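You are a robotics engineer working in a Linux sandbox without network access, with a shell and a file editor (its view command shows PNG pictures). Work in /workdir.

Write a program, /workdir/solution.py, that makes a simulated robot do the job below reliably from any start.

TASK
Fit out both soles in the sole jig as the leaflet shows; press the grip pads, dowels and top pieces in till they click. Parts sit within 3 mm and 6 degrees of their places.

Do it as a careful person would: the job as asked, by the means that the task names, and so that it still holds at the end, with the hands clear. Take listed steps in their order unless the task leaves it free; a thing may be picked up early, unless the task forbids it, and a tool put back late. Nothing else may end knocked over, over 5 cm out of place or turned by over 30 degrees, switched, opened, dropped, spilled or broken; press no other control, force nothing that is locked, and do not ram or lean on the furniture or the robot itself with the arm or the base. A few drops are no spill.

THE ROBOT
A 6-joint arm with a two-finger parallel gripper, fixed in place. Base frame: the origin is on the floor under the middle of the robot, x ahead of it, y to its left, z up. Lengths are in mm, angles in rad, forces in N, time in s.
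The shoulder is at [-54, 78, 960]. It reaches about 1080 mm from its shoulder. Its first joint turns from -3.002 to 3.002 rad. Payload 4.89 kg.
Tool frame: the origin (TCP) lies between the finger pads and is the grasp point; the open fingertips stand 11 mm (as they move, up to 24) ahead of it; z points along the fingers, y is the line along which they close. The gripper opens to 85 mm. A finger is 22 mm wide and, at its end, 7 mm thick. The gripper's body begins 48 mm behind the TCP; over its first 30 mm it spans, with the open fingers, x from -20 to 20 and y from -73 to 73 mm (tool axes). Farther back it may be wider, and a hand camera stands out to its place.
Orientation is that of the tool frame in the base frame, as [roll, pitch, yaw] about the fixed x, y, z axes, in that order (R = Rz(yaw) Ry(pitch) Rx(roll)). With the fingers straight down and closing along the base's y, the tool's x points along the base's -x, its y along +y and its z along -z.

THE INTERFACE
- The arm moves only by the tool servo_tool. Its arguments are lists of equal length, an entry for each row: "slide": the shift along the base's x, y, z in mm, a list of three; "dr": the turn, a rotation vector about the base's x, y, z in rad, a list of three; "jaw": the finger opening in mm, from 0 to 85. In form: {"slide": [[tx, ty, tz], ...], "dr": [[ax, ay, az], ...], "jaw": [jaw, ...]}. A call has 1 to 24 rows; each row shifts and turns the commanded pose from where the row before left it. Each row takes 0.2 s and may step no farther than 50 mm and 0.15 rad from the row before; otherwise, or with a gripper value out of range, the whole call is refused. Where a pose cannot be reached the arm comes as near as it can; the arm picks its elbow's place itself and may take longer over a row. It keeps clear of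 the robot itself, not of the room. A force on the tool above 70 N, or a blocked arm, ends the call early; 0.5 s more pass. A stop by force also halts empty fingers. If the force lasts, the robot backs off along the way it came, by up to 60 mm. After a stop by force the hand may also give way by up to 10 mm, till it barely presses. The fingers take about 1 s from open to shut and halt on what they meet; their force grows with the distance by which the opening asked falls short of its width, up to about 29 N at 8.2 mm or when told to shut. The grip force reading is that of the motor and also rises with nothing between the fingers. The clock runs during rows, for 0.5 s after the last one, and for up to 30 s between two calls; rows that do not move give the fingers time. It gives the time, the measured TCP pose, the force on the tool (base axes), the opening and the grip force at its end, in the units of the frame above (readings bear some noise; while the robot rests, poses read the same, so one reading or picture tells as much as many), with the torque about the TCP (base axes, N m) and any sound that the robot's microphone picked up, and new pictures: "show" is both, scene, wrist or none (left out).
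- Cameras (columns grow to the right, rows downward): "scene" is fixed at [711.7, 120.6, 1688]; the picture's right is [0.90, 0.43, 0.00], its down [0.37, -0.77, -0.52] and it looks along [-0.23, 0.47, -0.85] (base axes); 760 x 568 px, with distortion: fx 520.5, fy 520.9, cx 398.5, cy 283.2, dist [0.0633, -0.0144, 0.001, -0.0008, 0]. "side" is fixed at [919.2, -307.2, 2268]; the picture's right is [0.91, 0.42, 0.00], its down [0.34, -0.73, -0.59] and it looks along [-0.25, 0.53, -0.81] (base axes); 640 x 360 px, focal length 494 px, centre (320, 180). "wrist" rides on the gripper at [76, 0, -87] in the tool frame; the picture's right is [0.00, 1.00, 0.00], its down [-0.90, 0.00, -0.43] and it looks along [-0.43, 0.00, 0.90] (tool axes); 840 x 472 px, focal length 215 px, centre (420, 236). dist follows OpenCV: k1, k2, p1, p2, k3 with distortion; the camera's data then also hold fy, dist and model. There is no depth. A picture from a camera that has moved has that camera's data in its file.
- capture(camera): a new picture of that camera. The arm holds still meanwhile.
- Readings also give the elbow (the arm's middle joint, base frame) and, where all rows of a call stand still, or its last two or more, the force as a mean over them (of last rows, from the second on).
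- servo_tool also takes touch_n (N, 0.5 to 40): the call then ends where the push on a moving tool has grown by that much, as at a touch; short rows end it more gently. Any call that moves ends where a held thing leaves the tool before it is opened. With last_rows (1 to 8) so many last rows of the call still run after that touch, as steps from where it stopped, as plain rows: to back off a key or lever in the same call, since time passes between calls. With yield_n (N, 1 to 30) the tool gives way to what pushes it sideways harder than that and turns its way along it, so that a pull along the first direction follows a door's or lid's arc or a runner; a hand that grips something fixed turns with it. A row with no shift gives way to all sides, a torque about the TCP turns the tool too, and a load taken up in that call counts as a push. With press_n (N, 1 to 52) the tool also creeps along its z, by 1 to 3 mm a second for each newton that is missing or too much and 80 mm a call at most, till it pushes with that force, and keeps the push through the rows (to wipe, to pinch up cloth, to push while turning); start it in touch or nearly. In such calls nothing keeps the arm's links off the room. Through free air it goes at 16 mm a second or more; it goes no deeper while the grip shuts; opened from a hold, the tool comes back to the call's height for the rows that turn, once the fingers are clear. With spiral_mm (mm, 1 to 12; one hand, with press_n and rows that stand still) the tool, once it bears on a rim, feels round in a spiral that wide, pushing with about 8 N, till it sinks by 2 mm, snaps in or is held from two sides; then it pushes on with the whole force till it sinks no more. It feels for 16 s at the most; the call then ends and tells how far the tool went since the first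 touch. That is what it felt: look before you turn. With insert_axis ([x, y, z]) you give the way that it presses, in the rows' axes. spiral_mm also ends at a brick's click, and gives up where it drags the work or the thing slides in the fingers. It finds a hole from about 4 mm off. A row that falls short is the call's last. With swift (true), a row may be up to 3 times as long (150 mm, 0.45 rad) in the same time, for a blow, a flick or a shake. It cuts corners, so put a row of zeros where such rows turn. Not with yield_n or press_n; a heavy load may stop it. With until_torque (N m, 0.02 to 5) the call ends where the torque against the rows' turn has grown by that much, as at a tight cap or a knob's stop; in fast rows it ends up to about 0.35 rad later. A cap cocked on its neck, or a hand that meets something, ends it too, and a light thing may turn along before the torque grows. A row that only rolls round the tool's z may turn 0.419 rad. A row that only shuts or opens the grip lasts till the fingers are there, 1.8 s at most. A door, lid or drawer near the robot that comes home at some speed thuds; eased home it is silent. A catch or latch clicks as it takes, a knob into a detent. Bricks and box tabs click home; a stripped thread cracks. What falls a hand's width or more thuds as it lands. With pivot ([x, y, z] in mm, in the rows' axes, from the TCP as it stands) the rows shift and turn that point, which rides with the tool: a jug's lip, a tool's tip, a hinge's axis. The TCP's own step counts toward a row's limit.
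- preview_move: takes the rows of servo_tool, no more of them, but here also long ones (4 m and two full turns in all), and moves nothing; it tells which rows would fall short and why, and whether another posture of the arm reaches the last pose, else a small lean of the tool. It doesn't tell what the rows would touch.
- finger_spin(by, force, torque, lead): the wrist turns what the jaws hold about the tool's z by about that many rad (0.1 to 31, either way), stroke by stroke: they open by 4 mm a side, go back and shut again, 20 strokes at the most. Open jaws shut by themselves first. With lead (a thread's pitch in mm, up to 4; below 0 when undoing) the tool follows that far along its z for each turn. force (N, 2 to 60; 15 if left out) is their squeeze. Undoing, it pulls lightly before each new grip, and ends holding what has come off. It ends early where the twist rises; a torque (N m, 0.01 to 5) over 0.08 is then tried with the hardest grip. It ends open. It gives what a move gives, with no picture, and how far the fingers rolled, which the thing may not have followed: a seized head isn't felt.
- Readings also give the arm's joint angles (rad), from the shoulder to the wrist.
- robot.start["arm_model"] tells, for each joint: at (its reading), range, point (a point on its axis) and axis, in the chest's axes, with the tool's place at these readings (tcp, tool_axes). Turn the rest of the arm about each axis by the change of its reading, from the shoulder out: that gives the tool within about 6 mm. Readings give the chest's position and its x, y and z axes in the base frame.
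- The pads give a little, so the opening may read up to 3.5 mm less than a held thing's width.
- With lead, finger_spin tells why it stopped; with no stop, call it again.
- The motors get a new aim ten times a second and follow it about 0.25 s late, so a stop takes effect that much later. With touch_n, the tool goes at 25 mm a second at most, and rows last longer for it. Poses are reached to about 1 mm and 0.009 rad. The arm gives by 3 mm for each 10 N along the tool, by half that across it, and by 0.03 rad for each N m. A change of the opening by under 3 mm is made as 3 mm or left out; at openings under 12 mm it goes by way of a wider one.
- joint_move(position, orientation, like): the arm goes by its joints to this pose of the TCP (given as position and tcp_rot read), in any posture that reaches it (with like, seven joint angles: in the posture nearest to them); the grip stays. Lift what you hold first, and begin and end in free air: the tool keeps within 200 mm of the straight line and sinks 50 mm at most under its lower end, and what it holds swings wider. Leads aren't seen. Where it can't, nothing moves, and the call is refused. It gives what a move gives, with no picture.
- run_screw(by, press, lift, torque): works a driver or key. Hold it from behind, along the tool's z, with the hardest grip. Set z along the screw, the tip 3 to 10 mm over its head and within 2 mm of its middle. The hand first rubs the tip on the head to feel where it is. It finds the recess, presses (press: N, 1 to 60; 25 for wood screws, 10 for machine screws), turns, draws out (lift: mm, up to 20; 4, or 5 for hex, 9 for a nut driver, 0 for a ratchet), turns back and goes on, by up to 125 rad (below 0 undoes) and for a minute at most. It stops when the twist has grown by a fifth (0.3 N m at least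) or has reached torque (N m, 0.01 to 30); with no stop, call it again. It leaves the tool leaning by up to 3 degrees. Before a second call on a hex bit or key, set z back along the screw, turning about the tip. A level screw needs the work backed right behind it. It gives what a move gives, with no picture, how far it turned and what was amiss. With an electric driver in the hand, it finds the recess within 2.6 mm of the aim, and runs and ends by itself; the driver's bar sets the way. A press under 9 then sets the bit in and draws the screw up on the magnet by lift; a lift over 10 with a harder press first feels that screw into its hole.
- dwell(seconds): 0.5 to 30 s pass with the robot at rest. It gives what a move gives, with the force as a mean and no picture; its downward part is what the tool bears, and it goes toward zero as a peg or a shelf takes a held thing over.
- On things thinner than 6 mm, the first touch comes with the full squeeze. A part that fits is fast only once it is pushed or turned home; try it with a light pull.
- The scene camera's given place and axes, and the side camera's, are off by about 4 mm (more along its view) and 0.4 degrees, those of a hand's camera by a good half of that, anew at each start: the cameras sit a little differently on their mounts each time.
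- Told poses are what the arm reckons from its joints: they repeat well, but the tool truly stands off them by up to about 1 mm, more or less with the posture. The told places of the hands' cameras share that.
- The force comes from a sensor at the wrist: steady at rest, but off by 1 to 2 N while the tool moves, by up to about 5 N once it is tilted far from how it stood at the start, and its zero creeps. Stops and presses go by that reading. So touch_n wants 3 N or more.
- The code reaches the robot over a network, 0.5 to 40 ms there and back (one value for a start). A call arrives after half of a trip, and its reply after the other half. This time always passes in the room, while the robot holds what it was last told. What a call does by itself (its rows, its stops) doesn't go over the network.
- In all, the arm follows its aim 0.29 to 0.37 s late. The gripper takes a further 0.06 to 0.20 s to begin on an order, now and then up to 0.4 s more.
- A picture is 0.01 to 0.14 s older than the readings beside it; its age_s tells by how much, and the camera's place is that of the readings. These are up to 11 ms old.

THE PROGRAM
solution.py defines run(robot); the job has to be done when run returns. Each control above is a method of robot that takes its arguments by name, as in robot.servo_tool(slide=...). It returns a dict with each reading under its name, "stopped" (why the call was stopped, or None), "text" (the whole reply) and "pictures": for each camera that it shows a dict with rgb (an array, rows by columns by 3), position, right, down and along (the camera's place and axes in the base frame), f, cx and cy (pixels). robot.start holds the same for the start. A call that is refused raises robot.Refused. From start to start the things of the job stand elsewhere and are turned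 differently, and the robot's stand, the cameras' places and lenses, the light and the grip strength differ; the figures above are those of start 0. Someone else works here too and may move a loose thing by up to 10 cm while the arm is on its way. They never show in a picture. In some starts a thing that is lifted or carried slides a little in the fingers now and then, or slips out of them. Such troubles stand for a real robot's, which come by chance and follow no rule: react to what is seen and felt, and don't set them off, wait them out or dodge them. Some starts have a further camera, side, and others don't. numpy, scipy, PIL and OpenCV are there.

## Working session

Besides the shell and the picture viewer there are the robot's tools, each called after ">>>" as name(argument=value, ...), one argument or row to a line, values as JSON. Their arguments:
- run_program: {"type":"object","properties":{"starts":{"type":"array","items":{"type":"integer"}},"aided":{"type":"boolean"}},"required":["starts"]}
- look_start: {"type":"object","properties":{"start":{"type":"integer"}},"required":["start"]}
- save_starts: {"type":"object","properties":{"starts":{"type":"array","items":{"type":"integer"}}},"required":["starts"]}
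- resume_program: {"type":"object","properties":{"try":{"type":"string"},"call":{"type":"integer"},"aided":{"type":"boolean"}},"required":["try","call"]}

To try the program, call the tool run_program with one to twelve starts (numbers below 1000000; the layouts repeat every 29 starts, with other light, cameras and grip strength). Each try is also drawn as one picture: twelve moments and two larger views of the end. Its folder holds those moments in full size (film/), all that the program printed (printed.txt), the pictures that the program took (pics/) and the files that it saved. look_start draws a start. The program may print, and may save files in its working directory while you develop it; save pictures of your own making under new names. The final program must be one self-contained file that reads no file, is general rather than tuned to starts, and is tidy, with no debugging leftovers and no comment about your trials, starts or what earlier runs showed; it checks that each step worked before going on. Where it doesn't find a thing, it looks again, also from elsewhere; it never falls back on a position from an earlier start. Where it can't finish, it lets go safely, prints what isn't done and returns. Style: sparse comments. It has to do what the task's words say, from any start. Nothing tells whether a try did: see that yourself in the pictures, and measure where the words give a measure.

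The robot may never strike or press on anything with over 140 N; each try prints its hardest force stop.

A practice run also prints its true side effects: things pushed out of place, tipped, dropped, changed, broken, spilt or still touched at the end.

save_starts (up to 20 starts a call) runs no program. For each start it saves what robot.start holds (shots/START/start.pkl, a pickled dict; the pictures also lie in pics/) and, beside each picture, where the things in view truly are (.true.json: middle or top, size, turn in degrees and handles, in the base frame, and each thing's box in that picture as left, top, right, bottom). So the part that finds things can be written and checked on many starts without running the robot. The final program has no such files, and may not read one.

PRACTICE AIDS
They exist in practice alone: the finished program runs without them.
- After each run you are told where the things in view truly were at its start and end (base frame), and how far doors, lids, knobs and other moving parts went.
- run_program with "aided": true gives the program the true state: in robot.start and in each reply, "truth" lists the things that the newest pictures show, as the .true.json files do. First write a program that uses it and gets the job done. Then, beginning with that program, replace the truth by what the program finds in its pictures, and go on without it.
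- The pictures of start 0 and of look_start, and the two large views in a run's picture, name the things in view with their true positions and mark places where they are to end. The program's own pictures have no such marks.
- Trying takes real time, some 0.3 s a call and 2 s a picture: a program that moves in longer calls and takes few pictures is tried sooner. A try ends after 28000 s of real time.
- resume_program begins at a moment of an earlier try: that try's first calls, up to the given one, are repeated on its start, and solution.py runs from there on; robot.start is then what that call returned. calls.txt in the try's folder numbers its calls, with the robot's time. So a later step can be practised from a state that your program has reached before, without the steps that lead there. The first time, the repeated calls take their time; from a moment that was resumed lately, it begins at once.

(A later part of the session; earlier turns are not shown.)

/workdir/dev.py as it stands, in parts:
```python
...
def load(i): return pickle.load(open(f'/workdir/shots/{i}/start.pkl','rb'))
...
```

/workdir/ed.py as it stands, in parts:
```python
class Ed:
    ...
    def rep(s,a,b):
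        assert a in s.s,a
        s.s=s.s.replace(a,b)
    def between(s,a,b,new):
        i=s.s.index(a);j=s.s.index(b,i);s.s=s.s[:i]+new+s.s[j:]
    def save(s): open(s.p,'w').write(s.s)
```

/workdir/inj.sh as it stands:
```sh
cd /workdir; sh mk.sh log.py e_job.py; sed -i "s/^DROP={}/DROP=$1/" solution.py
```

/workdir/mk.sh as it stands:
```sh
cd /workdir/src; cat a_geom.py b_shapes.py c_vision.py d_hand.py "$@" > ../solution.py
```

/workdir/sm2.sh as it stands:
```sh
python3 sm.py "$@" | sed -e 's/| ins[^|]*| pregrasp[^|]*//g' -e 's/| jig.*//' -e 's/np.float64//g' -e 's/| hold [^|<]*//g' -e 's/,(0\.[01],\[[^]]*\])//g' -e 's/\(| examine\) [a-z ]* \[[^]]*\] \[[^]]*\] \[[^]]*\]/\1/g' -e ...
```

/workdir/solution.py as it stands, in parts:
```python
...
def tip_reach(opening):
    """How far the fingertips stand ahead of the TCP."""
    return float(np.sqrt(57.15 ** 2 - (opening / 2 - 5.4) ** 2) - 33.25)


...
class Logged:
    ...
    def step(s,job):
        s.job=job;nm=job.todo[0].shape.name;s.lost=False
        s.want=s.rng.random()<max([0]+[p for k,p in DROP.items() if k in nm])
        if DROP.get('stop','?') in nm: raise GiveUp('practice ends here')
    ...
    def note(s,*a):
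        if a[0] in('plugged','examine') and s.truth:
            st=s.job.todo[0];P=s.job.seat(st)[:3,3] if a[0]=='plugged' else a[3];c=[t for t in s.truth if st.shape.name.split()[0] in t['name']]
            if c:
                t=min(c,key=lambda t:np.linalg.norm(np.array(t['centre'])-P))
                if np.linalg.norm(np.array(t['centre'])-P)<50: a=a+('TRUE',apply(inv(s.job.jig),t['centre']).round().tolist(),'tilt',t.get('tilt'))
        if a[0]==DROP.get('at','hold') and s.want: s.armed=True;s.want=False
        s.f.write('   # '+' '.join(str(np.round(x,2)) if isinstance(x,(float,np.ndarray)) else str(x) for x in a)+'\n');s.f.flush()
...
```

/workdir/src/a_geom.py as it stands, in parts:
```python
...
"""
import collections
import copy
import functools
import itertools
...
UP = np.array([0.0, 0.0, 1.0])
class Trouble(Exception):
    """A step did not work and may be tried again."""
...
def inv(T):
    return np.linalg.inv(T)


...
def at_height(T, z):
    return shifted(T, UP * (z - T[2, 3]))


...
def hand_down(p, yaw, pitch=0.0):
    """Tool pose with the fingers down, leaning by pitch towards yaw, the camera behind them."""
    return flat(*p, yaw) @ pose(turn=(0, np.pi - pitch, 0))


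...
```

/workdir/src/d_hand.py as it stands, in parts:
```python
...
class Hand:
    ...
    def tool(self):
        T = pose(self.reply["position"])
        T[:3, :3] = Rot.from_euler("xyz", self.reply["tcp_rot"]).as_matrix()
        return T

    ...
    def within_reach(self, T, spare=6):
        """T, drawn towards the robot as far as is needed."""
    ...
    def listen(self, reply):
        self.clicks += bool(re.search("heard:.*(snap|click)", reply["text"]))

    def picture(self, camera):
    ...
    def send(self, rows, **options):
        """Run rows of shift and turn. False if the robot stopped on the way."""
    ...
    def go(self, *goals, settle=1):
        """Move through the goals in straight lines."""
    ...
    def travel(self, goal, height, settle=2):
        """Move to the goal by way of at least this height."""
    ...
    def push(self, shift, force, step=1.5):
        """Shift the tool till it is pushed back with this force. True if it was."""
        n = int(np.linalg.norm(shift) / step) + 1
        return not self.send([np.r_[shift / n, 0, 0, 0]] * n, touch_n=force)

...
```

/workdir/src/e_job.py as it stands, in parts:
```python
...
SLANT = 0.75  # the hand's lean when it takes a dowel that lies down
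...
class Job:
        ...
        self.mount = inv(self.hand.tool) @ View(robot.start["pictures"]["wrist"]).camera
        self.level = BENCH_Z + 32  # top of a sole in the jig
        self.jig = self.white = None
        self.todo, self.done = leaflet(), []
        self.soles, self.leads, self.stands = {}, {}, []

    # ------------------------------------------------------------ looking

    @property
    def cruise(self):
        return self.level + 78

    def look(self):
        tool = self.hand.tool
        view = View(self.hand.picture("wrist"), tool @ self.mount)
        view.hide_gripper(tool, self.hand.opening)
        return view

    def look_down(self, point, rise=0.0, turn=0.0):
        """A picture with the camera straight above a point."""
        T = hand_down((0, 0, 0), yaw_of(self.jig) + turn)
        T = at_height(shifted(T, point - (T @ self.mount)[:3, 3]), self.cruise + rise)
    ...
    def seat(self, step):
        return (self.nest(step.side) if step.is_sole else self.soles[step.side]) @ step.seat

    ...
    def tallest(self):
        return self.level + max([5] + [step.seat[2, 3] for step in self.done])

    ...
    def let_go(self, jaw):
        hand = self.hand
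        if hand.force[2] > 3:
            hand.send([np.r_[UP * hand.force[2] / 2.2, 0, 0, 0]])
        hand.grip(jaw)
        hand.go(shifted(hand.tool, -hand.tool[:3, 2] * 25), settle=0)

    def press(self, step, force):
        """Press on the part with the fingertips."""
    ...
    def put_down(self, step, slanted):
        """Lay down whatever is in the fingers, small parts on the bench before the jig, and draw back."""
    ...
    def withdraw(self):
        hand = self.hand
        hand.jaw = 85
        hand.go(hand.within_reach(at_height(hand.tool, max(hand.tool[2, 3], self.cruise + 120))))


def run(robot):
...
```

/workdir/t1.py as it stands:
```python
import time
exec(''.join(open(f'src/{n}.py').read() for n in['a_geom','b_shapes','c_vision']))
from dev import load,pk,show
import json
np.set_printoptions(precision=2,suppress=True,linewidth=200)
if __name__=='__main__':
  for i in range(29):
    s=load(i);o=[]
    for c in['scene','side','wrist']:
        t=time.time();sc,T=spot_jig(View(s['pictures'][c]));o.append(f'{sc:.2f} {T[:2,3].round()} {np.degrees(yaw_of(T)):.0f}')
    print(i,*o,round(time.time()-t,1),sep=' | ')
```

```bash
cd /workdir; sed -n 331,660p src/e_job.py; cat src/log.py; cat ed.py
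```

```text
    # ------------------------------------------------------------ picking

    def seat_for(self, step, hold):
        """The seat, turned to suit the hand where the part's symmetry leaves a choice."""
        seat = self.seat(step)
        tool = seat @ inv(hold)
        if step.is_dowel:
            return seat @ flat(yaw=yaw_of(seat) - leans(tool) * step.side * np.pi / 2 - heading(tool))
        if step.shape is PAD and np.cos(heading(tool) - yaw_of(seat)) < 0:
            return seat @ flat(yaw=np.pi)
        return seat

    def direct_grasps(self, step, T):
        """Ways to take the part so that it can go straight to its seat."""
        if lies_down(step, T):
            for end in (1, -1):
                frame = lying_frame(T, end)
                tool = frame @ hand_down((2.5, 0, 11 * np.sin(SLANT) - 7.4), 0, -SLANT) @ flat(z=-tip_reach(8))
                yield Grasp(0, tool, 8, 7.4, 5.5, frame @ END_OF_LYING)
            return
        if step.is_dowel and T[2, 2] < 0:
            T = T @ pose((0, 0, -29), (np.pi, 0, 0))
        for (x, turn, width), flip, offset, pitch in itertools.product(
                step.grips, (0, np.pi), (0,) if step.is_dowel else (0, 7, -7, 14, -14),
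                (0, 0.1, 0.2, 0.3, 0.4, 0.5, 0.6, -0.2, -0.4)):
            tip = (offset, 0, 11 * abs(np.sin(pitch)) - step.depth)
            tool = T @ flat(x, yaw=turn + flip) @ hand_down(tip, 0, pitch) @ flat(z=-tip_reach(width))
            cost = abs(pitch) * (1 if step.is_sole else 4) + abs(offset) / 12 + turn / 2
            yield Grasp(cost, tool, width, step.depth, 0.55 * step.depth, T)

    def rough_grasps(self, step, T):
        """Ways to take a part that lies awkwardly, only to move it into the open."""
        shape, frame = (LYING_DOWEL, lying_frame(T, 1)) if lies_down(step, T) else (step.shape, T)
        depth = 7.4 if shape is LYING_DOWEL else step.depth
        for turn, offset in itertools.product(ALL_ROUND, (0, 5, -5, 10, -10)):
            x, y = (shape.points @ flat(yaw=turn)[:3, :3])[:, :2].T
            y = y[abs(x - offset) < 11]
            if len(y) and 6 < np.ptp(y) < 72:
                width = round(np.ptp(y) + 0.5)
                tool = frame @ flat(yaw=turn) @ hand_down((offset, y.min() + width / 2, -depth), 0)
                cost = abs(offset) / 8 + abs(np.sin(2 * turn))
                yield Grasp(cost, tool @ flat(z=-tip_reach(width)), width, depth, 0.7 * depth, T, False)

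    def plan_grasp(self, step, T, failed):
        """The best grasp that the arm reaches and that leaves room for the fingers."""
        hand = self.hand
        floor = self.level - 32 if step.is_sole else apply(T, step.shape.corners())[:, 2].min()
        relief = Relief(T[:3, 3], floor, self.obstacles(T[:3, 3]))
        plans = []
        for grasp in itertools.chain(self.direct_grasps(step, T), self.rough_grasps(step, T)):
            if plans and not grasp.direct and min(plan.cost for plan in plans) < 3:
                break
            tools = [grasp.tool]
            if grasp.direct:
                hold = inv(grasp.tool) @ grasp.part
                tools.append(self.seat_for(step, hold) @ inv(hold))
            turns = [abs(hand.wrist_turn(t)) for t in tools]
            if max(turns) > 2.85 or min(hand.spare_reach(shifted(t, UP * 35)) for t in tools) < 3:
                continue
            cost = grasp.cost + 3 * (not grasp.direct) + 0.1 * sum(turns) + 2 * (1 + grasp.tool[2, 2])
            cost += 0.1 * np.sin(heading(grasp.tool) - yaw_of(self.jig))
            cost += 1.5 * sum(np.allclose(grasp.tool[:3, :3], t[:3, :3], atol=0.2) for t in failed)
            for margin, price in ((16, 0), (7, 0.4)):
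                rise = max(0.0, 0.6 - relief.clearance(apply(grasp.tool, gripper_points(grasp.width, margin))))
                if grasp.depth - rise >= grasp.least:
                    plans.append(grasp._replace(cost=cost + price + 3 * rise / grasp.depth,
                                                tool=shifted(grasp.tool, UP * rise), margin=margin))
        if not plans:
            raise Trouble("there is no room for the fingers")
        self.robot.note('plan', *[(round(p.cost, 2), desc(inv(p.part) @ p.tool), p.width, p.margin, p.direct) for p in [min(plans, key=lambda plan: plan[0])]]) if min(p[0] for p in plans) > .3 else 0  #dbg
        return min(plans, key=lambda plan: plan.cost)

    def pick(self, step, T, laid_out, failed):
        """Take the part. Gives its pose in the tool frame."""
        hand = self.hand
        plan = self.plan_grasp(step, T, failed)
        grasp, width, T = plan.tool, plan.width, plan.part
        tips = apply(grasp, (0, 0, tip_reach(width)))[2]
        way = grasp[:3, 2] * (max(self.tallest(), T[2, 3]) + 6 - tips) / -grasp[2, 2]
        hand.jaw = width + plan.margin
        hand.travel(shifted(grasp, -way), self.cruise)
        if laid_out:
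            seen, share = fit([self.look()], RACKED_DOWEL if step.is_dowel else step.shape, T,
                              SLIDE if step.is_dowel else LYING)
            self.robot.note('pregrasp', desc(inv(T) @ seen), share)  #dbg
            if share < 0.55 or np.linalg.norm(seen[:3, 3] - T[:3, 3]) > 2.5:
                self.leads, self.stands = {}, []
                raise Trouble("it has been moved")
        failed.append(grasp)
        hand.line_up(shifted(grasp, -way))
        way = way + UP * (grasp[2, 3] - hand.tool[2, 3] - way[2])
        if hand.push(way, 5, 5) and hand.tool[2, 3] > grasp[2, 3] + 1.5:
            raise Trouble("the fingers met something")
        hand.rest(1)
        held = hand.grip(0)
        if held > 4 and not plan.direct:
            raise Trouble("it has to be laid in the open first")
        if not -5.5 * step.is_rubber - 2.5 < held - width < 2.5:
            raise Trouble("the grip missed")
        self.robot.note('hold', (inv(grasp) @ hand.tool)[:3, 3])  #dbg
        return inv(hand.tool) @ T

    # ------------------------------------------------------------ fitting

    def still_held(self, width):
        if abs(self.hand.opening - width) > 5.5:
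            raise Trouble("it slipped out")

    def sight(self, step, hold):
        """Measure how the part sits in the fingers."""
        hand = self.hand
        view, expected = self.look(), hand.tool @ hold
        axis = int(abs(hold[1, 1]) > 0.7)
        shape = HELD_DOWEL if step.is_dowel else step.shape
        if step.is_rubber:
            shape = shape.squeezed(axis, hand.opening)
        slides = [(shape, shifted(expected, hand.tool[:3, 0] * d)) for d in (0, 3, -3, 6, -6)]
        axes = hold[:3, :3].T
        T, share = best_fit([view], slides, SLIDE if step.is_dowel else LYING, (4, 3, 2, 1.5, 1.5), axes)
        if step.is_dowel:
            slid = fit([view], shape, T, (20, 20, 0, 0, 0.2, 0), axes=axes)
        else:
            tips = hand.tool @ flat(z=tip_reach(hand.opening) - 2)
            turned = [tips @ pose((d, 0, 0), (0, a, 0)) @ inv(tips) @ expected
                      for a in (0, 0.12, -0.12, 0.25, -0.25, 0.45, -0.45, 0.7, -0.7) for d in (0, 8, -8)]
            slid = best_fit([view], [(shape, guess) for guess in [T] + turned], LOOSE)
        self.robot.note('held', desc(inv(expected) @ T), share)  #dbg
        self.robot.note('loose', desc(inv(expected) @ slid[0]), slid[1])  #dbg
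        if slid[1] > share + 0.08:
            T, share = slid
        if share > 0.45:
            return inv(hand.tool) @ T
        if step.is_dowel:
            return hold
        raise Trouble("it lies askew in the fingers")

    def gap(self, step, hold):
        """How far the held part is above its seat."""
        self.robot.note('err', desc(inv(self.seat_for(step, hold)) @ self.hand.tool @ hold))  #dbg
        return (self.hand.tool @ hold)[2, 3] - self.seat(step)[2, 3]

    def bring(self, step, hold, width):
        """Carry the part to just over its seat. Gives its pose in the tool frame."""
        hand = self.hand
        carry = max(self.tallest() + step.height, self.level + step.entry) + (25 if step.is_sole else 8)
        hover = at_height(self.seat_for(step, hold), carry) @ inv(hold)
        lowest = apply(hand.tool @ hold, step.shape.corners())[:, 2].min()
        swing = 25 * (hover[2, :3] @ hand.tool[2, :3] < 0.98)
        aside = -self.jig[:3, 1] * step.side * NEST_Y * step.is_dowel  # a dowel doesn't show against its sole
        hand.travel(shifted(hover, aside), max(hover[2, 3], hand.tool[2, 3] + self.tallest() + 8 - lowest) + swing)
        self.still_held(width)
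        hold = self.sight(step, hold)
        start = shifted(self.seat_for(step, hold), UP * (step.rim + 3)) @ inv(hold)
        hand.go(*[shifted(start, UP * (carry - self.level - step.entry - 3))] * step.is_dowel, start)
        hand.line_up(start, apply(hold, (0, 0, -step.height)))
        self.still_held(width)
        self.gap(step, hold)  #dbg
        return hold

    def insert(self, step, hold, laid_out):
        """Set the held part on its seat, press it in if it clicks, and let go."""
        hand = self.hand
        width, clicks = hand.opening, hand.clicks

        def settled():
            hand.rest(1)
            self.still_held(width)
            return self.gap(step, hold)

        for trial in range(4):
            hold = self.bring(step, hold, width)
            hand.push(-UP * (step.rim + 8), 5)
            gap = touched = settled()
            if trial > 1 and gap > step.rim - 1.5:
                hand.rest(24, press_n=12, spiral_mm=5, insert_axis=[0, 0, -1])
                gap = settled()
            if step.clicks and hand.clicks == clicks and (step.is_dowel or gap < step.entered):
                hand.push(-UP * 18, 26)
                gap = settled()
            elif trial and gap > step.entered:
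                hand.push(-UP * (gap + 4), 10)
                gap = settled()
            if step.is_dowel and not laid_out and hand.clicks == clicks and gap < 1.5:
                hand.go(shifted(hand.tool, UP * 15))
                raise WrongWay("it does not click this way round")
            if hand.clicks > clicks or gap < step.entered:
                break
            if step.is_dowel:
                ray = (hand.tool @ hold)[:3, 3] - (hand.tool @ self.mount)[:3, 3]
                hold = inv(hand.tool) @ shifted(hand.tool @ hold, ray * (step.rim - touched) / ray[2])
        self.let_go(width + 14)

    def let_go(self, jaw):
        hand = self.hand
        if hand.force[2] > 3:
            hand.send([np.r_[UP * hand.force[2] / 2.2, 0, 0, 0]])
        hand.grip(jaw)
        hand.go(shifted(hand.tool, -hand.tool[:3, 2] * 25), settle=0)

    def press(self, step, force):
        """Press on the part with the fingertips."""
        hand = self.hand
        hand.jaw = 0 if step.is_dowel else 20
        seat = self.seat(step) @ flat(-30 * step.is_sole)
        above = step.rim + 5
        start = seat @ hand_down((0, 0, tip_reach(hand.jaw) + above), 0)
        hand.travel(start, self.cruise)
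        hand.line_up(start)
        hand.push(-UP * (above + 4), 4)
        hand.push(-UP * min(force / 1.6, 30), force)
        self.robot.note('pressed', hand.tool[2, 3] - tip_reach(hand.jaw) - seat[2, 3])  #dbg
        hand.send([np.r_[UP * 25, 0, 0, 0]])

    def plugged(self, step, view):
        """Whether a dowel's hole, seen from above, no longer looks dark."""
        hole = at_height(self.seat(step), self.level)
        inner, outer = (np.median(view.sample(view.project(apply(hole, np.c_[circle(0, 0, r), np.zeros(20)]))[None]))
                        for r in (2, 9))
        self.robot.note('plugged', inner / outer)  #dbg
        return inner > 0.8 * outer

    def check(self, step):
        """How far the part stands above its seat; raises if it is not seen there."""
        seat = self.seat(step)
        view = self.look_down(apply(seat, (-55 * step.is_sole, 0, 0)))
        if step.clicks:
            bare = view.without([(step.shape, seat)] + self.fitted(lambda s: not s.is_sole))
            sole, share = fit([bare], SOLES[step.side], self.soles[step.side], LYING, (2, 1.5))
            self.robot.note('sole', desc(inv(self.soles[step.side]) @ sole), share)  #dbg
            if share > 0.7 and step.shape is not TOP:
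                self.soles[step.side] = sole
        if step.is_dowel:
            if not self.plugged(step, view):
                raise Trouble("it is not in its hole")
            return 0.0
        T, share = fit([view], step.shape, seat, LEVEL)
        off = inv(seat) @ T
        score = self.match(view, step.shape, T, 2, 1, [0])[0][0]
        self.robot.note('check', score, desc(off), share)  #dbg
        if share < 0.55 or score < 0.3 or np.hypot(*off[:2, 3]) > 2.2 or abs(yaw_of(off)) > 0.08:
            raise Trouble("it is not on its seat")
        if step.is_sole:
            self.soles[step.side] = at_height(T, self.level)
        return off[2, 3]

    def finish(self, step, clicks):
        """Make sure that a part that has been let go on its seat is home."""
        hand = self.hand
        proud = self.check(step)
        if step.clicks:
            for force in (32, 40):
                if hand.clicks == clicks:
                    self.press(step, force)
            if hand.clicks == clicks:
                raise Trouble("it did not click")
        elif proud > 2:
            self.press(step, 10)
            if self.check(step) > 2:
                raise Trouble("it does not lie flat")

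    def on_seat(self, step, T):
        off = inv(self.seat(step)) @ T
        turn = 0 if step.is_dowel else np.sin(yaw_of(off)) if step.shape is PAD else yaw_of(off)
        return np.hypot(*off[:2, 3]) < 1.5 and abs(turn) < 0.05 and tilt_of(off) < 0.12 and off[2, 3] < step.rim - 1.5

    def put_down(self, step, slanted):
        """Lay down whatever is in the fingers, small parts on the bench before the jig, and draw back."""
        hand = self.hand
        if hand.jaw == 0 and hand.opening > 2 and hand.reply["grasp_force"] > 10:
            if not step.is_sole:
                turn = -step.side * np.pi / 2 if slanted else -np.pi / 2 * (step.is_dowel and hand.opening > 18)
                hand.travel(self.jig @ hand_down((-180, 0, 30), turn, -SLANT * slanted), self.tallest() + 65)
            hand.push(-UP * 80, 4, 3.4)
        self.let_go(hand.opening + 8 if hand.jaw == 0 else hand.jaw)

    def fit_part(self, step):
        hand = self.hand
        lost_at, failed, clicks = None, [], hand.clicks
        settled = False
        for _ in range(10):
            try:
                T, laid_out = self.locate(step, lost_at)
                if not laid_out:
                    lost_at = T[:3, 3]
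                settled = not laid_out and self.on_seat(step, T) and not settled
                if not settled:
                    self.insert(step, self.pick(step, T, laid_out, failed), laid_out)
                self.finish(step, clicks)
                return
            except Trouble as trouble:
                print(f"{step.name}: {trouble}; trying again")
                self.robot.note('TROUBLE', str(trouble))  #dbg
                self.put_down(step, isinstance(trouble, WrongWay))
                if isinstance(trouble, WrongWay):
                    failed = [hand.tool] * 4
                if failed:
                    lost_at = apply(hand.tool, (0, 0, 45))
        raise GiveUp("it would not go in")

    def work(self):
        self.set_up()
        while self.todo:
            self.robot.note('=====', self.todo[0].name); self.robot.step(self)  #dbg
            self.fit_part(self.todo[0])
            self.done.append(self.todo.pop(0))

    def withdraw(self):
        hand = self.hand
        hand.jaw = 85
        hand.go(hand.within_reach(at_height(hand.tool, max(hand.tool[2, 3], self.cruise + 120))))


def run(robot):
    robot = Logged(robot)  #dbg
    job = Job(robot)
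    try:
        job.work()
    except (GiveUp, Trouble, robot.Refused) as reason:
        print(f"Stopped: {reason}. Not done: {'; '.join(step.name for step in job.todo)}")
    finally:  #dbg
        robot.save()  #dbg
    job.withdraw()
import pickle,time as _t
DROP={}
class Logged:
    def __init__(s,robot):
        s._r=robot;s.start=robot.start;s.Refused=robot.Refused;s.rec=[];s.f=open('log.txt','w');s.n=0;s.armed=False;s.want=False;s.lost=False
        s.rng=np.random.default_rng(int(abs(robot.start['pictures']['wrist']['rgb'].astype(int).sum()))+DROP.get('seed',0))
    def __getattr__(s,name):
        def call(**k):
            if name=='servo_tool' and s.armed:
                s.armed=False;n=len(k['slide']);lo,hi=DROP.get('span',(0,1.15));i=min(int(2+s.rng.uniform(lo,hi)*(n-2)),n,21);w=s.job.hand.opening
                z=[[0,0,0]]*3;k=dict(k,slide=(k['slide']+z)[:i+3],dr=(k['dr']+z)[:i+3],jaw=[0.]*i+[min(85,w+12)]*3)
                s.note('INJECT',i,n);call(**k);o=dict(call(slide=z,dr=z,jaw=[0.]*3,show='none'));o['stopped']='injected';s.lost=True;return o
            o=getattr(s._r,name)(**k);s.n+=1
            r={a:b for a,b in o.items() if a!='pictures'}
            r['pictures']={c:{a:b for a,b in p.items() if a!='rgb'} for c,p in o.get('pictures',{}).items()}
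            s.rec.append((name,k,r))
            if name=='capture':
                s.f.write(f"{s.n} capture {k}\n");s.truth=o.get('truth')
            else:
                std=('time_s','position','tcp_rot','ft_force','ft_torque','gripper_width','grasp_force','joint','elbow','chest')
                extra=[l for l in o['text'].split('\n') if not l.startswith(std)]
                d=np.sum(k['slide'],0).round(1).tolist() if 'slide' in k else ''
                opt={a:b for a,b in k.items() if a not in('slide','dr','jaw','show')}
                s.f.write(f"{s.n} t{o.get('time_s')} {len(k.get('slide',[]))}r {d} j{k.get('jaw',[''])[-1]} {opt or ''} -> {o.get('position')} F{o.get('ft_force')} w{o.get('gripper_width')} g{o.get('grasp_force')} {' / '.join(extra)}\n")
            s.f.flush();return o
        return call
    def step(s,job):
        s.job=job;nm=job.todo[0].shape.name;s.lost=False
        s.want=s.rng.random()<max([0]+[p for k,p in DROP.items() if k in nm])
        if DROP.get('stop','?') in nm: raise GiveUp('practice ends here')
    truth=None
    def note(s,*a):
        if a[0] in('plugged','examine') and s.truth:
            st=s.job.todo[0];P=s.job.seat(st)[:3,3] if a[0]=='plugged' else a[3];c=[t for t in s.truth if st.shape.name.split()[0] in t['name']]
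            if c:
                t=min(c,key=lambda t:np.linalg.norm(np.array(t['centre'])-P))
                if np.linalg.norm(np.array(t['centre'])-P)<50: a=a+('TRUE',apply(inv(s.job.jig),t['centre']).round().tolist(),'tilt',t.get('tilt'))
        if a[0]==DROP.get('at','hold') and s.want: s.armed=True;s.want=False
        s.f.write('   # '+' '.join(str(np.round(x,2)) if isinstance(x,(float,np.ndarray)) else str(x) for x in a)+'\n');s.f.flush()
    def save(s): pickle.dump((s.rec,{a:b for a,b in s.start.items() if a!='pictures'}),open('rec.pkl','wb'))
def desc(T): return f'{T[:3,3].round(2).tolist()} yaw {np.degrees(yaw_of(T)):.2f} tilt {np.degrees(T[:3,2][:2]).round(2).tolist()}'
np.set_printoptions(precision=2,suppress=True,linewidth=200)
class Ed:
    def __init__(s,p): s.p='/workdir/src/'+p;s.s=open(s.p).read()
    def rep(s,a,b):
        assert a in s.s,a
        s.s=s.s.replace(a,b)
    def between(s,a,b,new):
        i=s.s.index(a);j=s.s.index(b,i);s.s=s.s[:i]+new+s.s[j:]
    def save(s): open(s.p,'w').write(s.s)
```

View /workdir/start0/pics/000_scene.png

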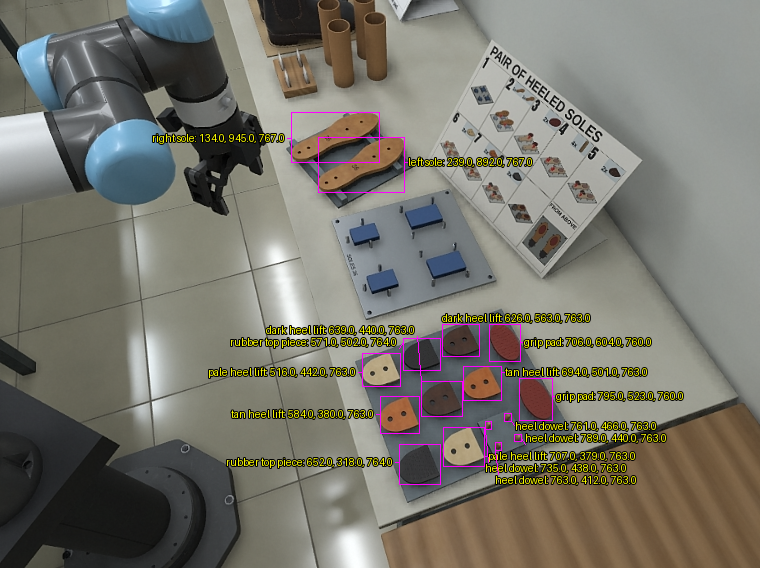

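```bash
cd /workdir; ls runs; ls runs/020*; cat sm.py; cat lg.sh; cat q.py; cat off.py; cat st.py
```

```text
003_start0
004_start0
005_start0
006_start0
007_start1
008_start0
009_start0
010_start0
011_start1
011_start2
011_start3
011_start4
012_start2
013_start2
014_start10
014_start5
014_start6
014_start7
014_start8
014_start9
015_start10
015_start5
015_start7
016_start10
017_start10
018_start11
018_start5
018_start7
019_start11
019_start7
020_start11
020_start12
runs/020_start11:
calls.txt
film
film.png
log.txt
pics
printed.txt
rec.pkl
solution.py

runs/020_start12:
calls.txt
film
film.png
log.txt
pics
printed.txt
rec.pkl
solution.py
import sys,re
# compact per-step summary of a run log
for d in sys.argv[1:]:
    print('##',d,end='')
    for l in open(d+'/log.txt'):
        if l.startswith('   #'):
            l=l[5:].strip()
            if l.startswith('survey'): continue
            if l.startswith('====='): print('\n'+l[6:].replace(' on the','').replace(' sole',''),end=':');continue
            l=re.sub(r'(-?\d+\.\d\d+)',lambda m:('%.1f'%float(m.group(1))) if abs(float(m.group(1)))>1 or m.start()<len(l)-5 else '%.2f'%float(m.group(1)),l)
            l=l.replace(' tilt [0.0, 0.0]','').replace('-0.0','0').replace('0.0,','0,').replace(', ',',').replace(' yaw ',' y').replace(' tilt ',' t')
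            if l.startswith('inspect'): l='ins '+re.search(r' (\d\.\d+) \[',l).group(1)+' '+l.split()[-1]
            print(' |',l,end='')
        else:
            if 'heard' in l: print(' <'+re.search(r'heard: [^/\n]*',l).group(0)+'>',end='')
            if 'left the tool' in l: print(' <LEFT call %s>'%l.split()[0],end='')
    print()
d=${1:-$(ls -d runs/* | tail -1)}
grep -v capture $d/log.txt | sed -e 's/F\[[^]]*\] \(w[0-9.]* g[0-9.-]*\) mean force: /\1 M/' -e 's/; the commanded pose now lies.*got//' -e 's/the force on the tool changed by as much as was asked/touch/' -e "s/{'touch_n': /T/"
from off import *
import sys
def crop(S,M,n,P,half=60,k=4):
    v=view(S[n],M);c=v.project(np.array([P]))[0].round().astype(int)-half
    im=cv2.warpAffine(v.image,np.array([[k,0,-k*c[0]],[0,k,-k*c[1]]],float),(2*half*k,2*half*k),flags=cv2.INTER_CUBIC)
    im=np.clip(im*1.3,0,255).astype(np.uint8).copy();cv2.putText(im,str(n),(5,20),0,.6,(255,255,0),2);return im
def held(d,ns,half=60,k=3,z=25):
    S,M,J,w=setup(d)
    return np.hstack([crop(S,M,n,apply(S[n]['tool'],(0,0,z)),half,k) for n in ns])
if __name__=='__main__':
    a=held('runs/014_start5',[146,154,172],40,5);b=held('runs/014_start9',[202,207],100,3)
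    show(np.vstack([a,b]))
from t1 import *
import glob
def desc(T): return f'{T[:3,3].round(2).tolist()} yaw {np.degrees(yaw_of(T)):.2f} tilt {np.degrees(T[:3,2][:2]).round(2).tolist()}'
def toolof(r):
    T=pose(r['position']);T[:3,:3]=Rot.from_euler('xyz',r['tcp_rot']).as_matrix();return T
def shots(d):
    rec,start=pk(d+'/rec.pkl')[:2];files=sorted(glob.glob(d+'/pics/*_wrist.png'),key=lambda f:int(f.split('/')[-1].split('_')[0]))
    caps=[];last=start
    for n,(name,k,r) in enumerate(rec,1):
        if name=='capture':
            if k['camera']=='wrist': caps.append((n,r['pictures']['wrist'],last))
        else: last=r
    files=files[len(files)-len(caps):];out=[]
    for f,(n,p,r) in zip(files,caps):
        out.append(dict(n=n,f=f,p=p,tool=toolof(r),w=r['gripper_width']))
    return out
def view(s,mount):
    p=dict(s['p']);p['rgb']=cv2.imread(s['f'])[...,::-1];v=View(p,s['tool']@mount);v.hide_gripper(s['tool'],s['w']);return v
def nominal(d):
    i=int(d.split('start')[-1]);s=load(i%29);return inv(toolof(s))@View(s['pictures']['wrist']).camera
def over(v,shape,T,r=1.5,k=6,half=30,walls=True):
    c=v.project(apply(T,(0,0,-shape.thick/2))[None])[0].round().astype(int)-half
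    im=cv2.warpAffine(v.image*(.6+.4*v.clear[...,None]),np.array([[k,0,-k*c[0]],[0,k,-k*c[1]]],float),(2*half*k,2*half*k),flags=cv2.INTER_CUBIC)
    im=np.clip(im*1.3,0,255).astype(np.uint8).copy()
    P,uv,n,_=match_edges(v,shape,T,r,walls)
    for a in v.project(apply(T,shape.contour(v,T,r,walls)[0])): cv2.circle(im,tuple(((a-c)*k).round().astype(int).tolist()),1,(0,255,0),-1)
    for a in uv: cv2.circle(im,tuple(((a-c)*k).round().astype(int).tolist()),1,(255,0,255),-1)
    return im
import re
def notes(d):
    out=[];n=0
    for l in open(d+'/log.txt'):
        if l.startswith('   #'): out.append((n,l[5:].strip()))
        else: n=int(l.split()[0])
    return out
def parse(l):
    m=re.search(r'\[([-\d.]+), ([-\d.]+), ([-\d.]+)\] yaw ([-\d.]+)',l);x,y,z,a=map(float,m.groups());return flat(x,y,z,np.radians(a))
def setup(d):
    S=shots(d);M0=nominal(d);l=[l for n,l in notes(d) if l.startswith('jig')][0];lev=float(re.search(r'level ([\d.]+)',l).group(1))
    M,J,q=calibrate([(view(s,M0),s['tool']) for s in S[:5]],M0,at_height(parse(l),lev-10))
    white=np.array(re.findall(r'\[([^\]]*)\]',l)[-1].split(),float)
    return {s['n']:s for s in S},M,J,white
import sys,re,numpy as np,collections
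D=collections.defaultdict(list)
for d in sys.argv[1:]:
    cur=None;k=0
    for l in open(d+'/log.txt'):
        if not l.startswith('   #'): continue
        l=l[5:].strip()
        if l.startswith('====='): cur=l[6:].split(' on ')[0].replace('left ','').replace('right ','').replace('dark ','').replace('pale ','').replace('tan ','');continue
        key=l.split()[0]
        if key in('held','loose','err','check','sole','pregrasp'):
            m=re.search(r'\[([-\d.]+), ([-\d.]+), ([-\d.]+)\] yaw ([-\d.]+) tilt \[([-\d.]+), ([-\d.]+)\] ?([\d.]*)',l)
            v=[float(x or 1) for x in m.groups()]
            if key=='held': k=0
            if key=='err': key+=str(k);k+=1
            D[cur,key].append(v)
np.set_printoptions(precision=1,suppress=True,linewidth=200)
for k in sorted(D):
    a=np.array(D[k]);a[:,-1]*=10;print(*k,len(a),'min',a.min(0),'med',np.median(a,0),'max',a.max(0))
```

```bash
cd /workdir; sh sm2.sh runs/020_start12 | cut -c1-1500; sh lg.sh runs/020_start12 | grep -n -B6 -A3 'pop' | cut -c1-220
```

```text
## runs/020_start12 
left: | held [-0.1,0,0] y0.1 0.88 | loose [-0.2,0,0.7] y0.1 t[-0.4,-0.2] 0.86 | err [0,0.3,11.4] | err [0.1,0.3,-0.1] | check 0.7 [0.2,0.1,-0.2] y0.2 0.99
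right: | held [0.1,0.4,0] y-0.1 0.98 | loose [0.1,0.5,0.1] y0 t[0,0.4] 0.98 | err [-0.3,-0.1,11.1] | err [0,-0.1,0.5] | check 0.8 [-0.3,0.1,0.2] y0.4 0.99
grip pad left: | held [-0.1,0.4,0] y0.2 0.93 | loose [-0.1,0.5,0] y-0.3 t[0.1,1.6] 0.93 | err [-0.5,0.1,9.1] | err [-0.7,-0.2,0.8] <heard: snap > | err [-0.7,-0.1,-0.3] | check 0.8 [0.2,0.3,0.9] y0.3 0.96
grip pad right: | held [-1.4,-0.3,0] y0.6 0.71 | loose [-0.1,-0.6,1.2] y0.4 t[0,-1] 0.96 | err [0.2,0.6,9.9] | err [0.2,0.5,2.2] <heard: snap > | err [-0.3,0.1,0.4] | check 0.8 [0.6,-0.1,0.6] y0.2 0.96
dowel left: | INJECT 12 12 | !! a move was stopped | plugged 0.5 | hunt [(0.5,[-32,8]),(0.2,[-34,2]),(0.2,[-30,17]),(0,[-157,-200]),(0,[27,-129]),(0,[-136,-200]),(0,[-132,-250])] | examine y120.7 t[-30.1,48.8] 1 in jig [-26 23 -10. ] TRUE [-29,9,-10] t90 | plan ((1.5),'[-23.2,0,4.3] y180 t[41.9,0]',8,16,True) <LEFT call 119> | !! the grip missed | plugged 0.5 | hunt [(0.4,[-32,12]),(0.2,[-33,7]),(0.2,[-34,19]),(0,[-45,4]),(0,[72,-138]),(0,[-136,-200]),(0,[-48,-291]),(0,[27,-237]),(0,[25,-213])] | examine y136.2 t[-42.2,38.8] 1 in jig [-32.2 30.3 -10. ] TRUE [-31,16,-10] t90 | plan ((0.8),'[-21.6,0,4.3] y-180 t[41.9,0]',8,16,True) | held [-1.4,0.1,-1.5] y0 0.83 | loose [-2.6,0.1,-2.8] y0 t[-10.1,0.1] 0.94 | err [0.1,-0.5,9.7] | err [0.5,0,4.5] | err [2.1,1.6,-6.4] | !! it does not click this way round | plugged 0.5 | hunt [(0.6,[-184,14]),(0.3,[-184,21]),(0.3,[-184,7]),(0.2,[-186,-1]),(0.2,[-182,29]),(0,[-79,129]),(0,[-78,-115]),(0,[-159,-200]),(0,[-134,-198])] | examine y134.3 t[-40.6,40.4] 1 in jig [-180.3 27.9 -18. ] TRUE [-180,14,-18] t90 | plan ((1.3),'[-22.4,0,4.3] y-180 t[41.9,0]',8,16,True) | held [-0.6,1.5,-0.6] y0 0.94 | loose [-0.5,1.5,-0.6] y0 t[0.3,0] 0.94 | err [-0.1,-0.4,9.8] | err [0.3,0.3,5.1] <heard: snap>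 | err [-0.9,0.9,-2.6] | plugged 1.3 TRUE [-79,66,17] t1
dowel left: | INJECT 14 14 | !! a move was stopped | plugged 0.5 TRUE [-79,66,17] t1 | hunt [(0.5,[-109,18]),(0.2,[-108,13]),(0.2,[-104,4]),(0.2,[-110,26]),(0,[-131,-251]),(0,[0,-129]),(0,[-157,-203]),(0,[-134,-200])] | examine y143.3 t[-46.4,33.6] 0.9 in jig [-109.6 34.5 -10. ] TRUE [-107,21,-10] t90 | plan ((0.8),'[-21.6,0,4.3] y180 t[41.9,0]',8,16,True) | held [0,1,0] y0 0.72 | loose [0.6,1.1,0.6] y-0.1 t[10.6,0] 0.8 | err [0,-0.4,10.1] | err [0.1,0,7.5] | err [-2.5,0.9,0.7] | !! it does not click this way round | plugged 0.5 TRUE [-78,65,17] t1 | hunt [(0.6,[-184,12]),(0.4,[-184,20]),(0.3,[-184,7]),(0.2,[-182,27]),(0.2,[-182,-3]),(0,[-77,134]),(0,[-182,-212]),(0,[-77,-114]),(0,[-145,-198])] | examine y135.8 t[-41,40] 0.9 in jig [-179.9 26.6 -18. ] TRUE [-179,12,-18] t90 | plan ((1.3),'[-22.4,0,4.3] y-180 t[41.9,0]',8,16,True) | held [3.8,0.1,4.1] y0 0.54 | loose [3.1,-0.8,3.1] y0 t[-15.9,0] 0.61 | err [-0.9,-0.1,11.9] | err [0,-1.2,1.8] | err [-0.1,-1.2,1.8] | plugged 1.2 TRUE [-104,55,14] t90 | pressed -18.2 <heard: snap> | pressed -19.8 <heard: pop>
dowel right: | INJECT 11 13 | !! a move was stopped | plugged 0.4 | hunt [(0.5,[-117,-14]),(0.2,[-111,-18]),(0.2,[-124,-11]),(0,[-162,-202]),(0,[27,-127]),(0,[-135,-200]),(0,[-132,-242])] | examine y20.8 t[53.6,20.3] 1 in jig [-104 -20.3 -10. ] TRUE [-116,-14,-10] t90 | plan ((1),'[-21.6,0,4.3] y180 t[41.9,0]',8,16,True) | held [-0.5,0.3,-0.6] y0 0.98 | loose [-0.2,0.4,-0.2] y0 t[6,0] 1 | err [0.2,-0.1,10.4] | err [-0.3,-0.1,5.5] <heard: snap > | err [-0.7,-0.4,-1.9] | plugged 1.1 TRUE [-77,-64,17] t2
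dowel right: | INJECT 10 14 | !! a move was stopped | plugged 0.5 TRUE [-98,-81,14] t90 | hunt [(0.1,[-135,-208]),(0,[-166,-204]),(0,[-1,-130]),(0,[-136,-201]),(0,[-133,-251]),(0,[-148,-201]),(0,[-124,-291]),(0,[-132,-235]),(0,[-145,-251]),(0,[-123,-293])] | hunt [(0.1,[21,-331]),(0,[-182,-326]),(0,[-68,-426]),(0,[45,-312]),(0,[23,-307])] | hunt [(0.1,[-148,-201]),(0,[-135,-200]),(0,[43,-129]),(0,[-132,-202]),(0,[-151,-220]),(0,[-117,51]),(0,[-152,-201]),(0,[-121,-62]),(0,[-132,-236]),(0,[13,-224])] | hunt [(0.1,[-69,611]),(0,[43,427]),(0,[54,427]),(0,[44,181]),(0,[-70,578]),(0,[50,452]),(0,[-240,182]),(0,[-253,200]),(0,[-244,337]),(0,[-242,224])] | hunt [(0.1,[-6,-326]),(0,[21,-331]),(0,[41,-303]),(0,[13,-329]),(0,[37,-328]),(0,[27,-332]),(0,[38,-292])] | hunt [(0.1,[286,17]),(0,[181,118]),(0,[281,110]),(0,[182,-127])] | examine y163.2 t[-47.7,13.6] 0.4 in jig [255.4 26.5 24.9] | examine y-174.4 t[-57.3,-1.2] 0.4 in jig [259.3 27.4 14. ] | hunt [(0.1,[138,404]),(0,[138,395]),(0,[137,148]),(0,[149,394]),(0,[148,149]),(0,[133,62]),(0,[182,467]),(0,[52,558]),(0,[36,546]),(0,[57,543]),(0,[62,574])]
305-250 t393.2 1r [0.0, 0.0, 25.0] j0.0  -> [252.5, 633.7, 818.5] F[-0.9, -0.1, -1.5] w0.0 g24.6 
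306-251 t394.9 5r [-0.6, 0.8, 11.4] j0.0  -> [251.2, 635.1, 830.0] w0.0 g24.8 M[-1.17, -0.15, -0.83]
307-252 t396.0 2r [0.6, -0.5, -0.1] j0.0  -> [252.3, 634.8, 830.0] F[-1.3, -0.4, -0.5] w0.0 g24.8 
308-253 t398.9 11r [0.0, 0.0, -16.0] j0.0 T4} -> [252.3, 634.3, 813.7] F[-1.2, 0.4, 0.0] w0.0 g24.6 
309-254 t402.9 17r [0.0, 0.0, -25.0] j0.0 T40} -> [252.3, 636.0, 798.1] F[-4.9, 0.3, 21.1] w0.0 g24.6 heard: snap
310-   # pressed -19.77
311:255 t403.8 1r [0.0, 0.0, 25.0] j0.0  -> [252.4, 634.0, 812.8] F[-1.1, -0.1, -0.9] w0.0 g24.5 heard: pop
312-   # ===== dowel on the right sole
313-256 t407.3 14r [467.5, -162.5, 37.4] j24.0  -> [719.6, 471.8, 850.5] w23.9 g0.1 M[-0.91, -0.06, -0.68]
314-   # inspect dowel 0.35 [660.95, 419.26, 777.22] yaw 44.95 tilt [0.0, 0.0] 1.0
```

```bash
cd /workdir; python3 - <<'E'
import pickle
rec,start=pickle.load(open('runs/020_start12/rec.pkl','rb'))
for n in (253,254):
    r=rec[n][2];print({k:v for k,v in r.items() if k not in('text','truth','pictures')});print(r['text'][-200:])
E
grep -h -o 'heard: [^/]*' runs/*/log.txt | sed 's/ *$//' | sort | uniq -c; grep -h -B3 -A3 'left the tool' runs/014*/log.txt | cut -c1-260 | head -30
```

```text
{'stopped': None, 'time_s': 402.9, 'position': [252.3, 636.0, 798.1], 'tcp_rot': [3.14, 0.005, -2.363], 'ft_force': [-4.9, 0.3, 21.1], 'ft_torque': [-0.09, -0.19, 0.03], 'gripper_width': 0.0, 'grasp_force': 24.6, 'joint angles': [1.073, 0.648, 0.0, 1.648, 2.299, 1.571, 0.295], 'elbow': [176.1, 229.1, 1299.1], "joints allow a turn about the tool's z of": [2.618, -3.316], 'chest position': [0.0, -0.4, 959.9], 'chest axes': [[1.0, 0.0, 0.0003], [0.0, 1.0, 0.0005], [-0.0003, -0.0005, 1.0]], 'heard': 'snap'}
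, 229.1, 1299.1]
joints allow a turn about the tool's z of: [2.618, -3.316]
chest position: [0.0, -0.4, 959.9]
chest axes: [[1.0, 0.0, 0.0003], [0.0, 1.0, 0.0005], [-0.0003, -0.0005, 1.0]]
heard: snap
{'stopped': None, 'time_s': 403.8, 'position': [252.4, 634.0, 812.8], 'tcp_rot': [-3.141, -0.002, -2.363], 'ft_force': [-1.1, -0.1, -0.9], 'ft_torque': [0.02, -0.11, 0.0], 'gripper_width': 0.0, 'grasp_force': 24.5, 'joint angles': [1.072, 0.623, 0.0, 1.642, 2.262, 1.569, 0.293], 'elbow': [172.0, 221.0, 1305.0], "joints allow a turn about the tool's z of": [2.618, -3.316], 'chest position': [0.2, 0.0, 959.9], 'chest axes': [[1.0, 0.0, 0.0], [0.0, 1.0, 0.0], [0.0, 0.0, 1.0]], 'heard': 'pop'}
3]
elbow: [172.0, 221.0, 1305.0]
joints allow a turn about the tool's z of: [2.618, -3.316]
chest position: [0.2, 0.0, 959.9]
chest axes: [[1.0, 0.0, 0.0], [0.0, 1.0, 0.0], [0.0, 0.0, 1.0]]
heard: pop
      1 heard: pop
    113 heard: snap
      1 heard: thud, thud
238 t332.2 1r [0.0, 0.0, 0.0] j72.0  -> [644.1, 318.4, 780.2] F[0.1, -0.4, -0.1] w70.4 g0.1 mean force: [0.03, -0.21, -0.1]
239 t334.4 2r [0.0, 0.0, 0.0] j0.0  -> [644.0, 318.4, 780.5] F[0.1, -0.1, 0.1] w55.9 g31.3 mean force: [0.06, -0.18, 0.04]
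   # hold [ 0.18 -0.4   0.14]
240 t335.9 12r [-286.0, 238.1, 42.0] j0.0  -> [536.2, 408.9, 822.4] F[0.0, -0.1, 0.3] w10.9 g1.0 stopped in row 5: the held thing left the tool; the commanded pose is now the measured one
   # TROUBLE a move was stopped
241 t337.8 2r [0.0, 0.0, 0.0] j18.9  -> [536.3, 408.9, 822.4] F[0.2, -0.3, 0.1] w18.9 g0.0 mean force: [0.11, -0.32, 0.34]
242 t338.6 1r [-0.0, -0.1, 25.0] j18.9  -> [536.5, 409.2, 847.6] F[0.5, -0.9, 0.3] w18.9 g0.0 
--
180 t246.1 1r [0.0, 0.0, 0.0] j72.0  -> [665.0, 485.2, 780.5] F[0.6, 0.1, -0.1] w72.0 g0.0 mean force: [0.63, 0.03, 0.01]
181 t248.3 2r [0.0, 0.0, 0.0] j0.0  -> [665.1, 485.2, 780.7] F[0.5, -0.1, -0.1] w56.7 g34.0 mean force: [0.52, 0.07, 0.09]
   # hold [ 0.06 -0.18 -0.34]
182 t249.8 11r [-292.4, 127.5, 42.0] j0.0  -> [531.6, 543.0, 822.6] F[1.0, -0.3, -0.4] w20.3 g1.1 stopped in row 5: the held thing left the tool; the commanded pose is now the measured one
   # TROUBLE a move was stopped
183 t251.4 2r [0.0, 0.0, 0.0] j28.3  -> [531.9, 542.8, 822.4] F[0.9, -0.5, -0.2] w28.3 g0.0 mean force: [0.89, -0.53, -0.33]
184 t252.2 1r [-0.2, 0.1, 25.0] j28.3  -> [531.5, 542.6, 847.4] F[0.6, -0.4, -0.5] w28.3 g0.0 
```

```bash
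cd /workdir; python3 - <<'E'
import pickle,glob
n=0
for f in glob.glob('runs/*/rec.pkl'):
    for name,k,r in pickle.load(open(f,'rb'))[0]:
        if ('heard' in r['text'])!=('heard' in r): print(f,name,r['text'][-80:])
        if name=='capture' and 'heard' in r: n+=1
print(n)
from ed import Ed
e=Ed('d_hand.py')
e.rep('''        self.clicks += bool(re.search("heard:.*(snap|click)", reply["text"]))
''','''        heard = str(reply.get("heard"))
        self.clicks += ("snap" in heard or "click" in heard) - ("pop" in heard)
''')
e.rep('''    @property
    def force(self):''','''    @property
    def loaded(self):
        return self.jaw == 0 and self.opening > 2 and self.reply["grasp_force"] > 10

    @property
    def force(self):''')
e.save()
e=Ed('a_geom.py');e.rep('import re\n','');e.rep('import collections\n','import collections\nimport contextlib\n');e.save()
e=Ed('e_job.py')
e.rep('''        if share > 0.45:
            return inv(hand.tool) @ T''','''        if share > (0.65 if step.is_dowel else 0.45):
            return inv(hand.tool) @ T''')
e.rep('''            if step.clicks and hand.clicks == clicks and (''','''            if step.clicks and hand.clicks <= clicks and (''')
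e.rep('''not laid_out and hand.clicks == clicks and''','''not laid_out and hand.clicks <= clicks and''')
e.rep('''        hand.push(-UP * (above + 4), 4)
        hand.push(-UP * min(force / 1.6, 30), force)
        self.robot.note('pressed', hand.tool[2, 3] - tip_reach(hand.jaw) - seat[2, 3])  #dbg
        hand.send([np.r_[UP * 25, 0, 0, 0]])
''','''        felt = hand.push(-UP * (above + 4), 4)
        if felt:
            hand.push(-UP * force / 1.6, force)
        self.robot.note('pressed', hand.tool[2, 3] - tip_reach(hand.jaw) - seat[2, 3])  #dbg
        hand.send([np.r_[UP * 25, 0, 0, 0]])
        if not felt:
            raise Trouble("it was not felt on its seat")
''')
e.rep('''                if hand.clicks == clicks:
                    self.press(step, force)
            if hand.clicks == clicks:''','''                if hand.clicks <= clicks:
                    self.press(step, force)
            if hand.clicks <= clicks:''')
e.between('''    def put_down(self''','''    def fit_part''','''    def put_down(self, step, slanted=False):
        """Lay down whatever is in the fingers, small parts on the bench before the jig, and draw back."""
        hand = self.hand
        with contextlib.suppress(Trouble):
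            if hand.loaded and not step.is_sole:
                turn = -step.side * np.pi / 2 if slanted else -np.pi / 2 * (step.is_dowel and hand.opening > 18)
                hand.travel(self.jig @ hand_down((-180, 0, 30), turn, -SLANT * slanted), self.tallest() + 65)
        if hand.loaded:
            hand.push(-UP * (hand.tool[2, 3] - self.level + 40), 4, 3.4)
        with contextlib.suppress(Trouble):
            self.let_go(hand.opening + 8 if hand.jaw == 0 else hand.jaw)

''')
e.between('''    def withdraw(self''','''def run(''','''    def withdraw(self):
        hand = self.hand
        if hand.loaded:
            self.put_down(self.todo[0])
        hand.go(hand.within_reach(at_height(hand.tool, max(hand.tool[2, 3], self.cruise + 120))))


''')
e.rep('''    job.withdraw()''','''    with contextlib.suppress(Trouble, robot.Refused):
        job.withdraw()''')
e.save()
E
sh inj.sh "{'lift':.35,'pad':.6,'top':.6,'sole':.4,'span':(0,1.1)}"; python3 -m pyflakes solution.py 2>&1 | head; grep -n '^DROP' solution.py
```

```text
0
python3.13: No module named pyflakes
623:DROP={'lift':.35,'pad':.6,'top':.6,'sole':.4,'span':(0,1.1)}
```

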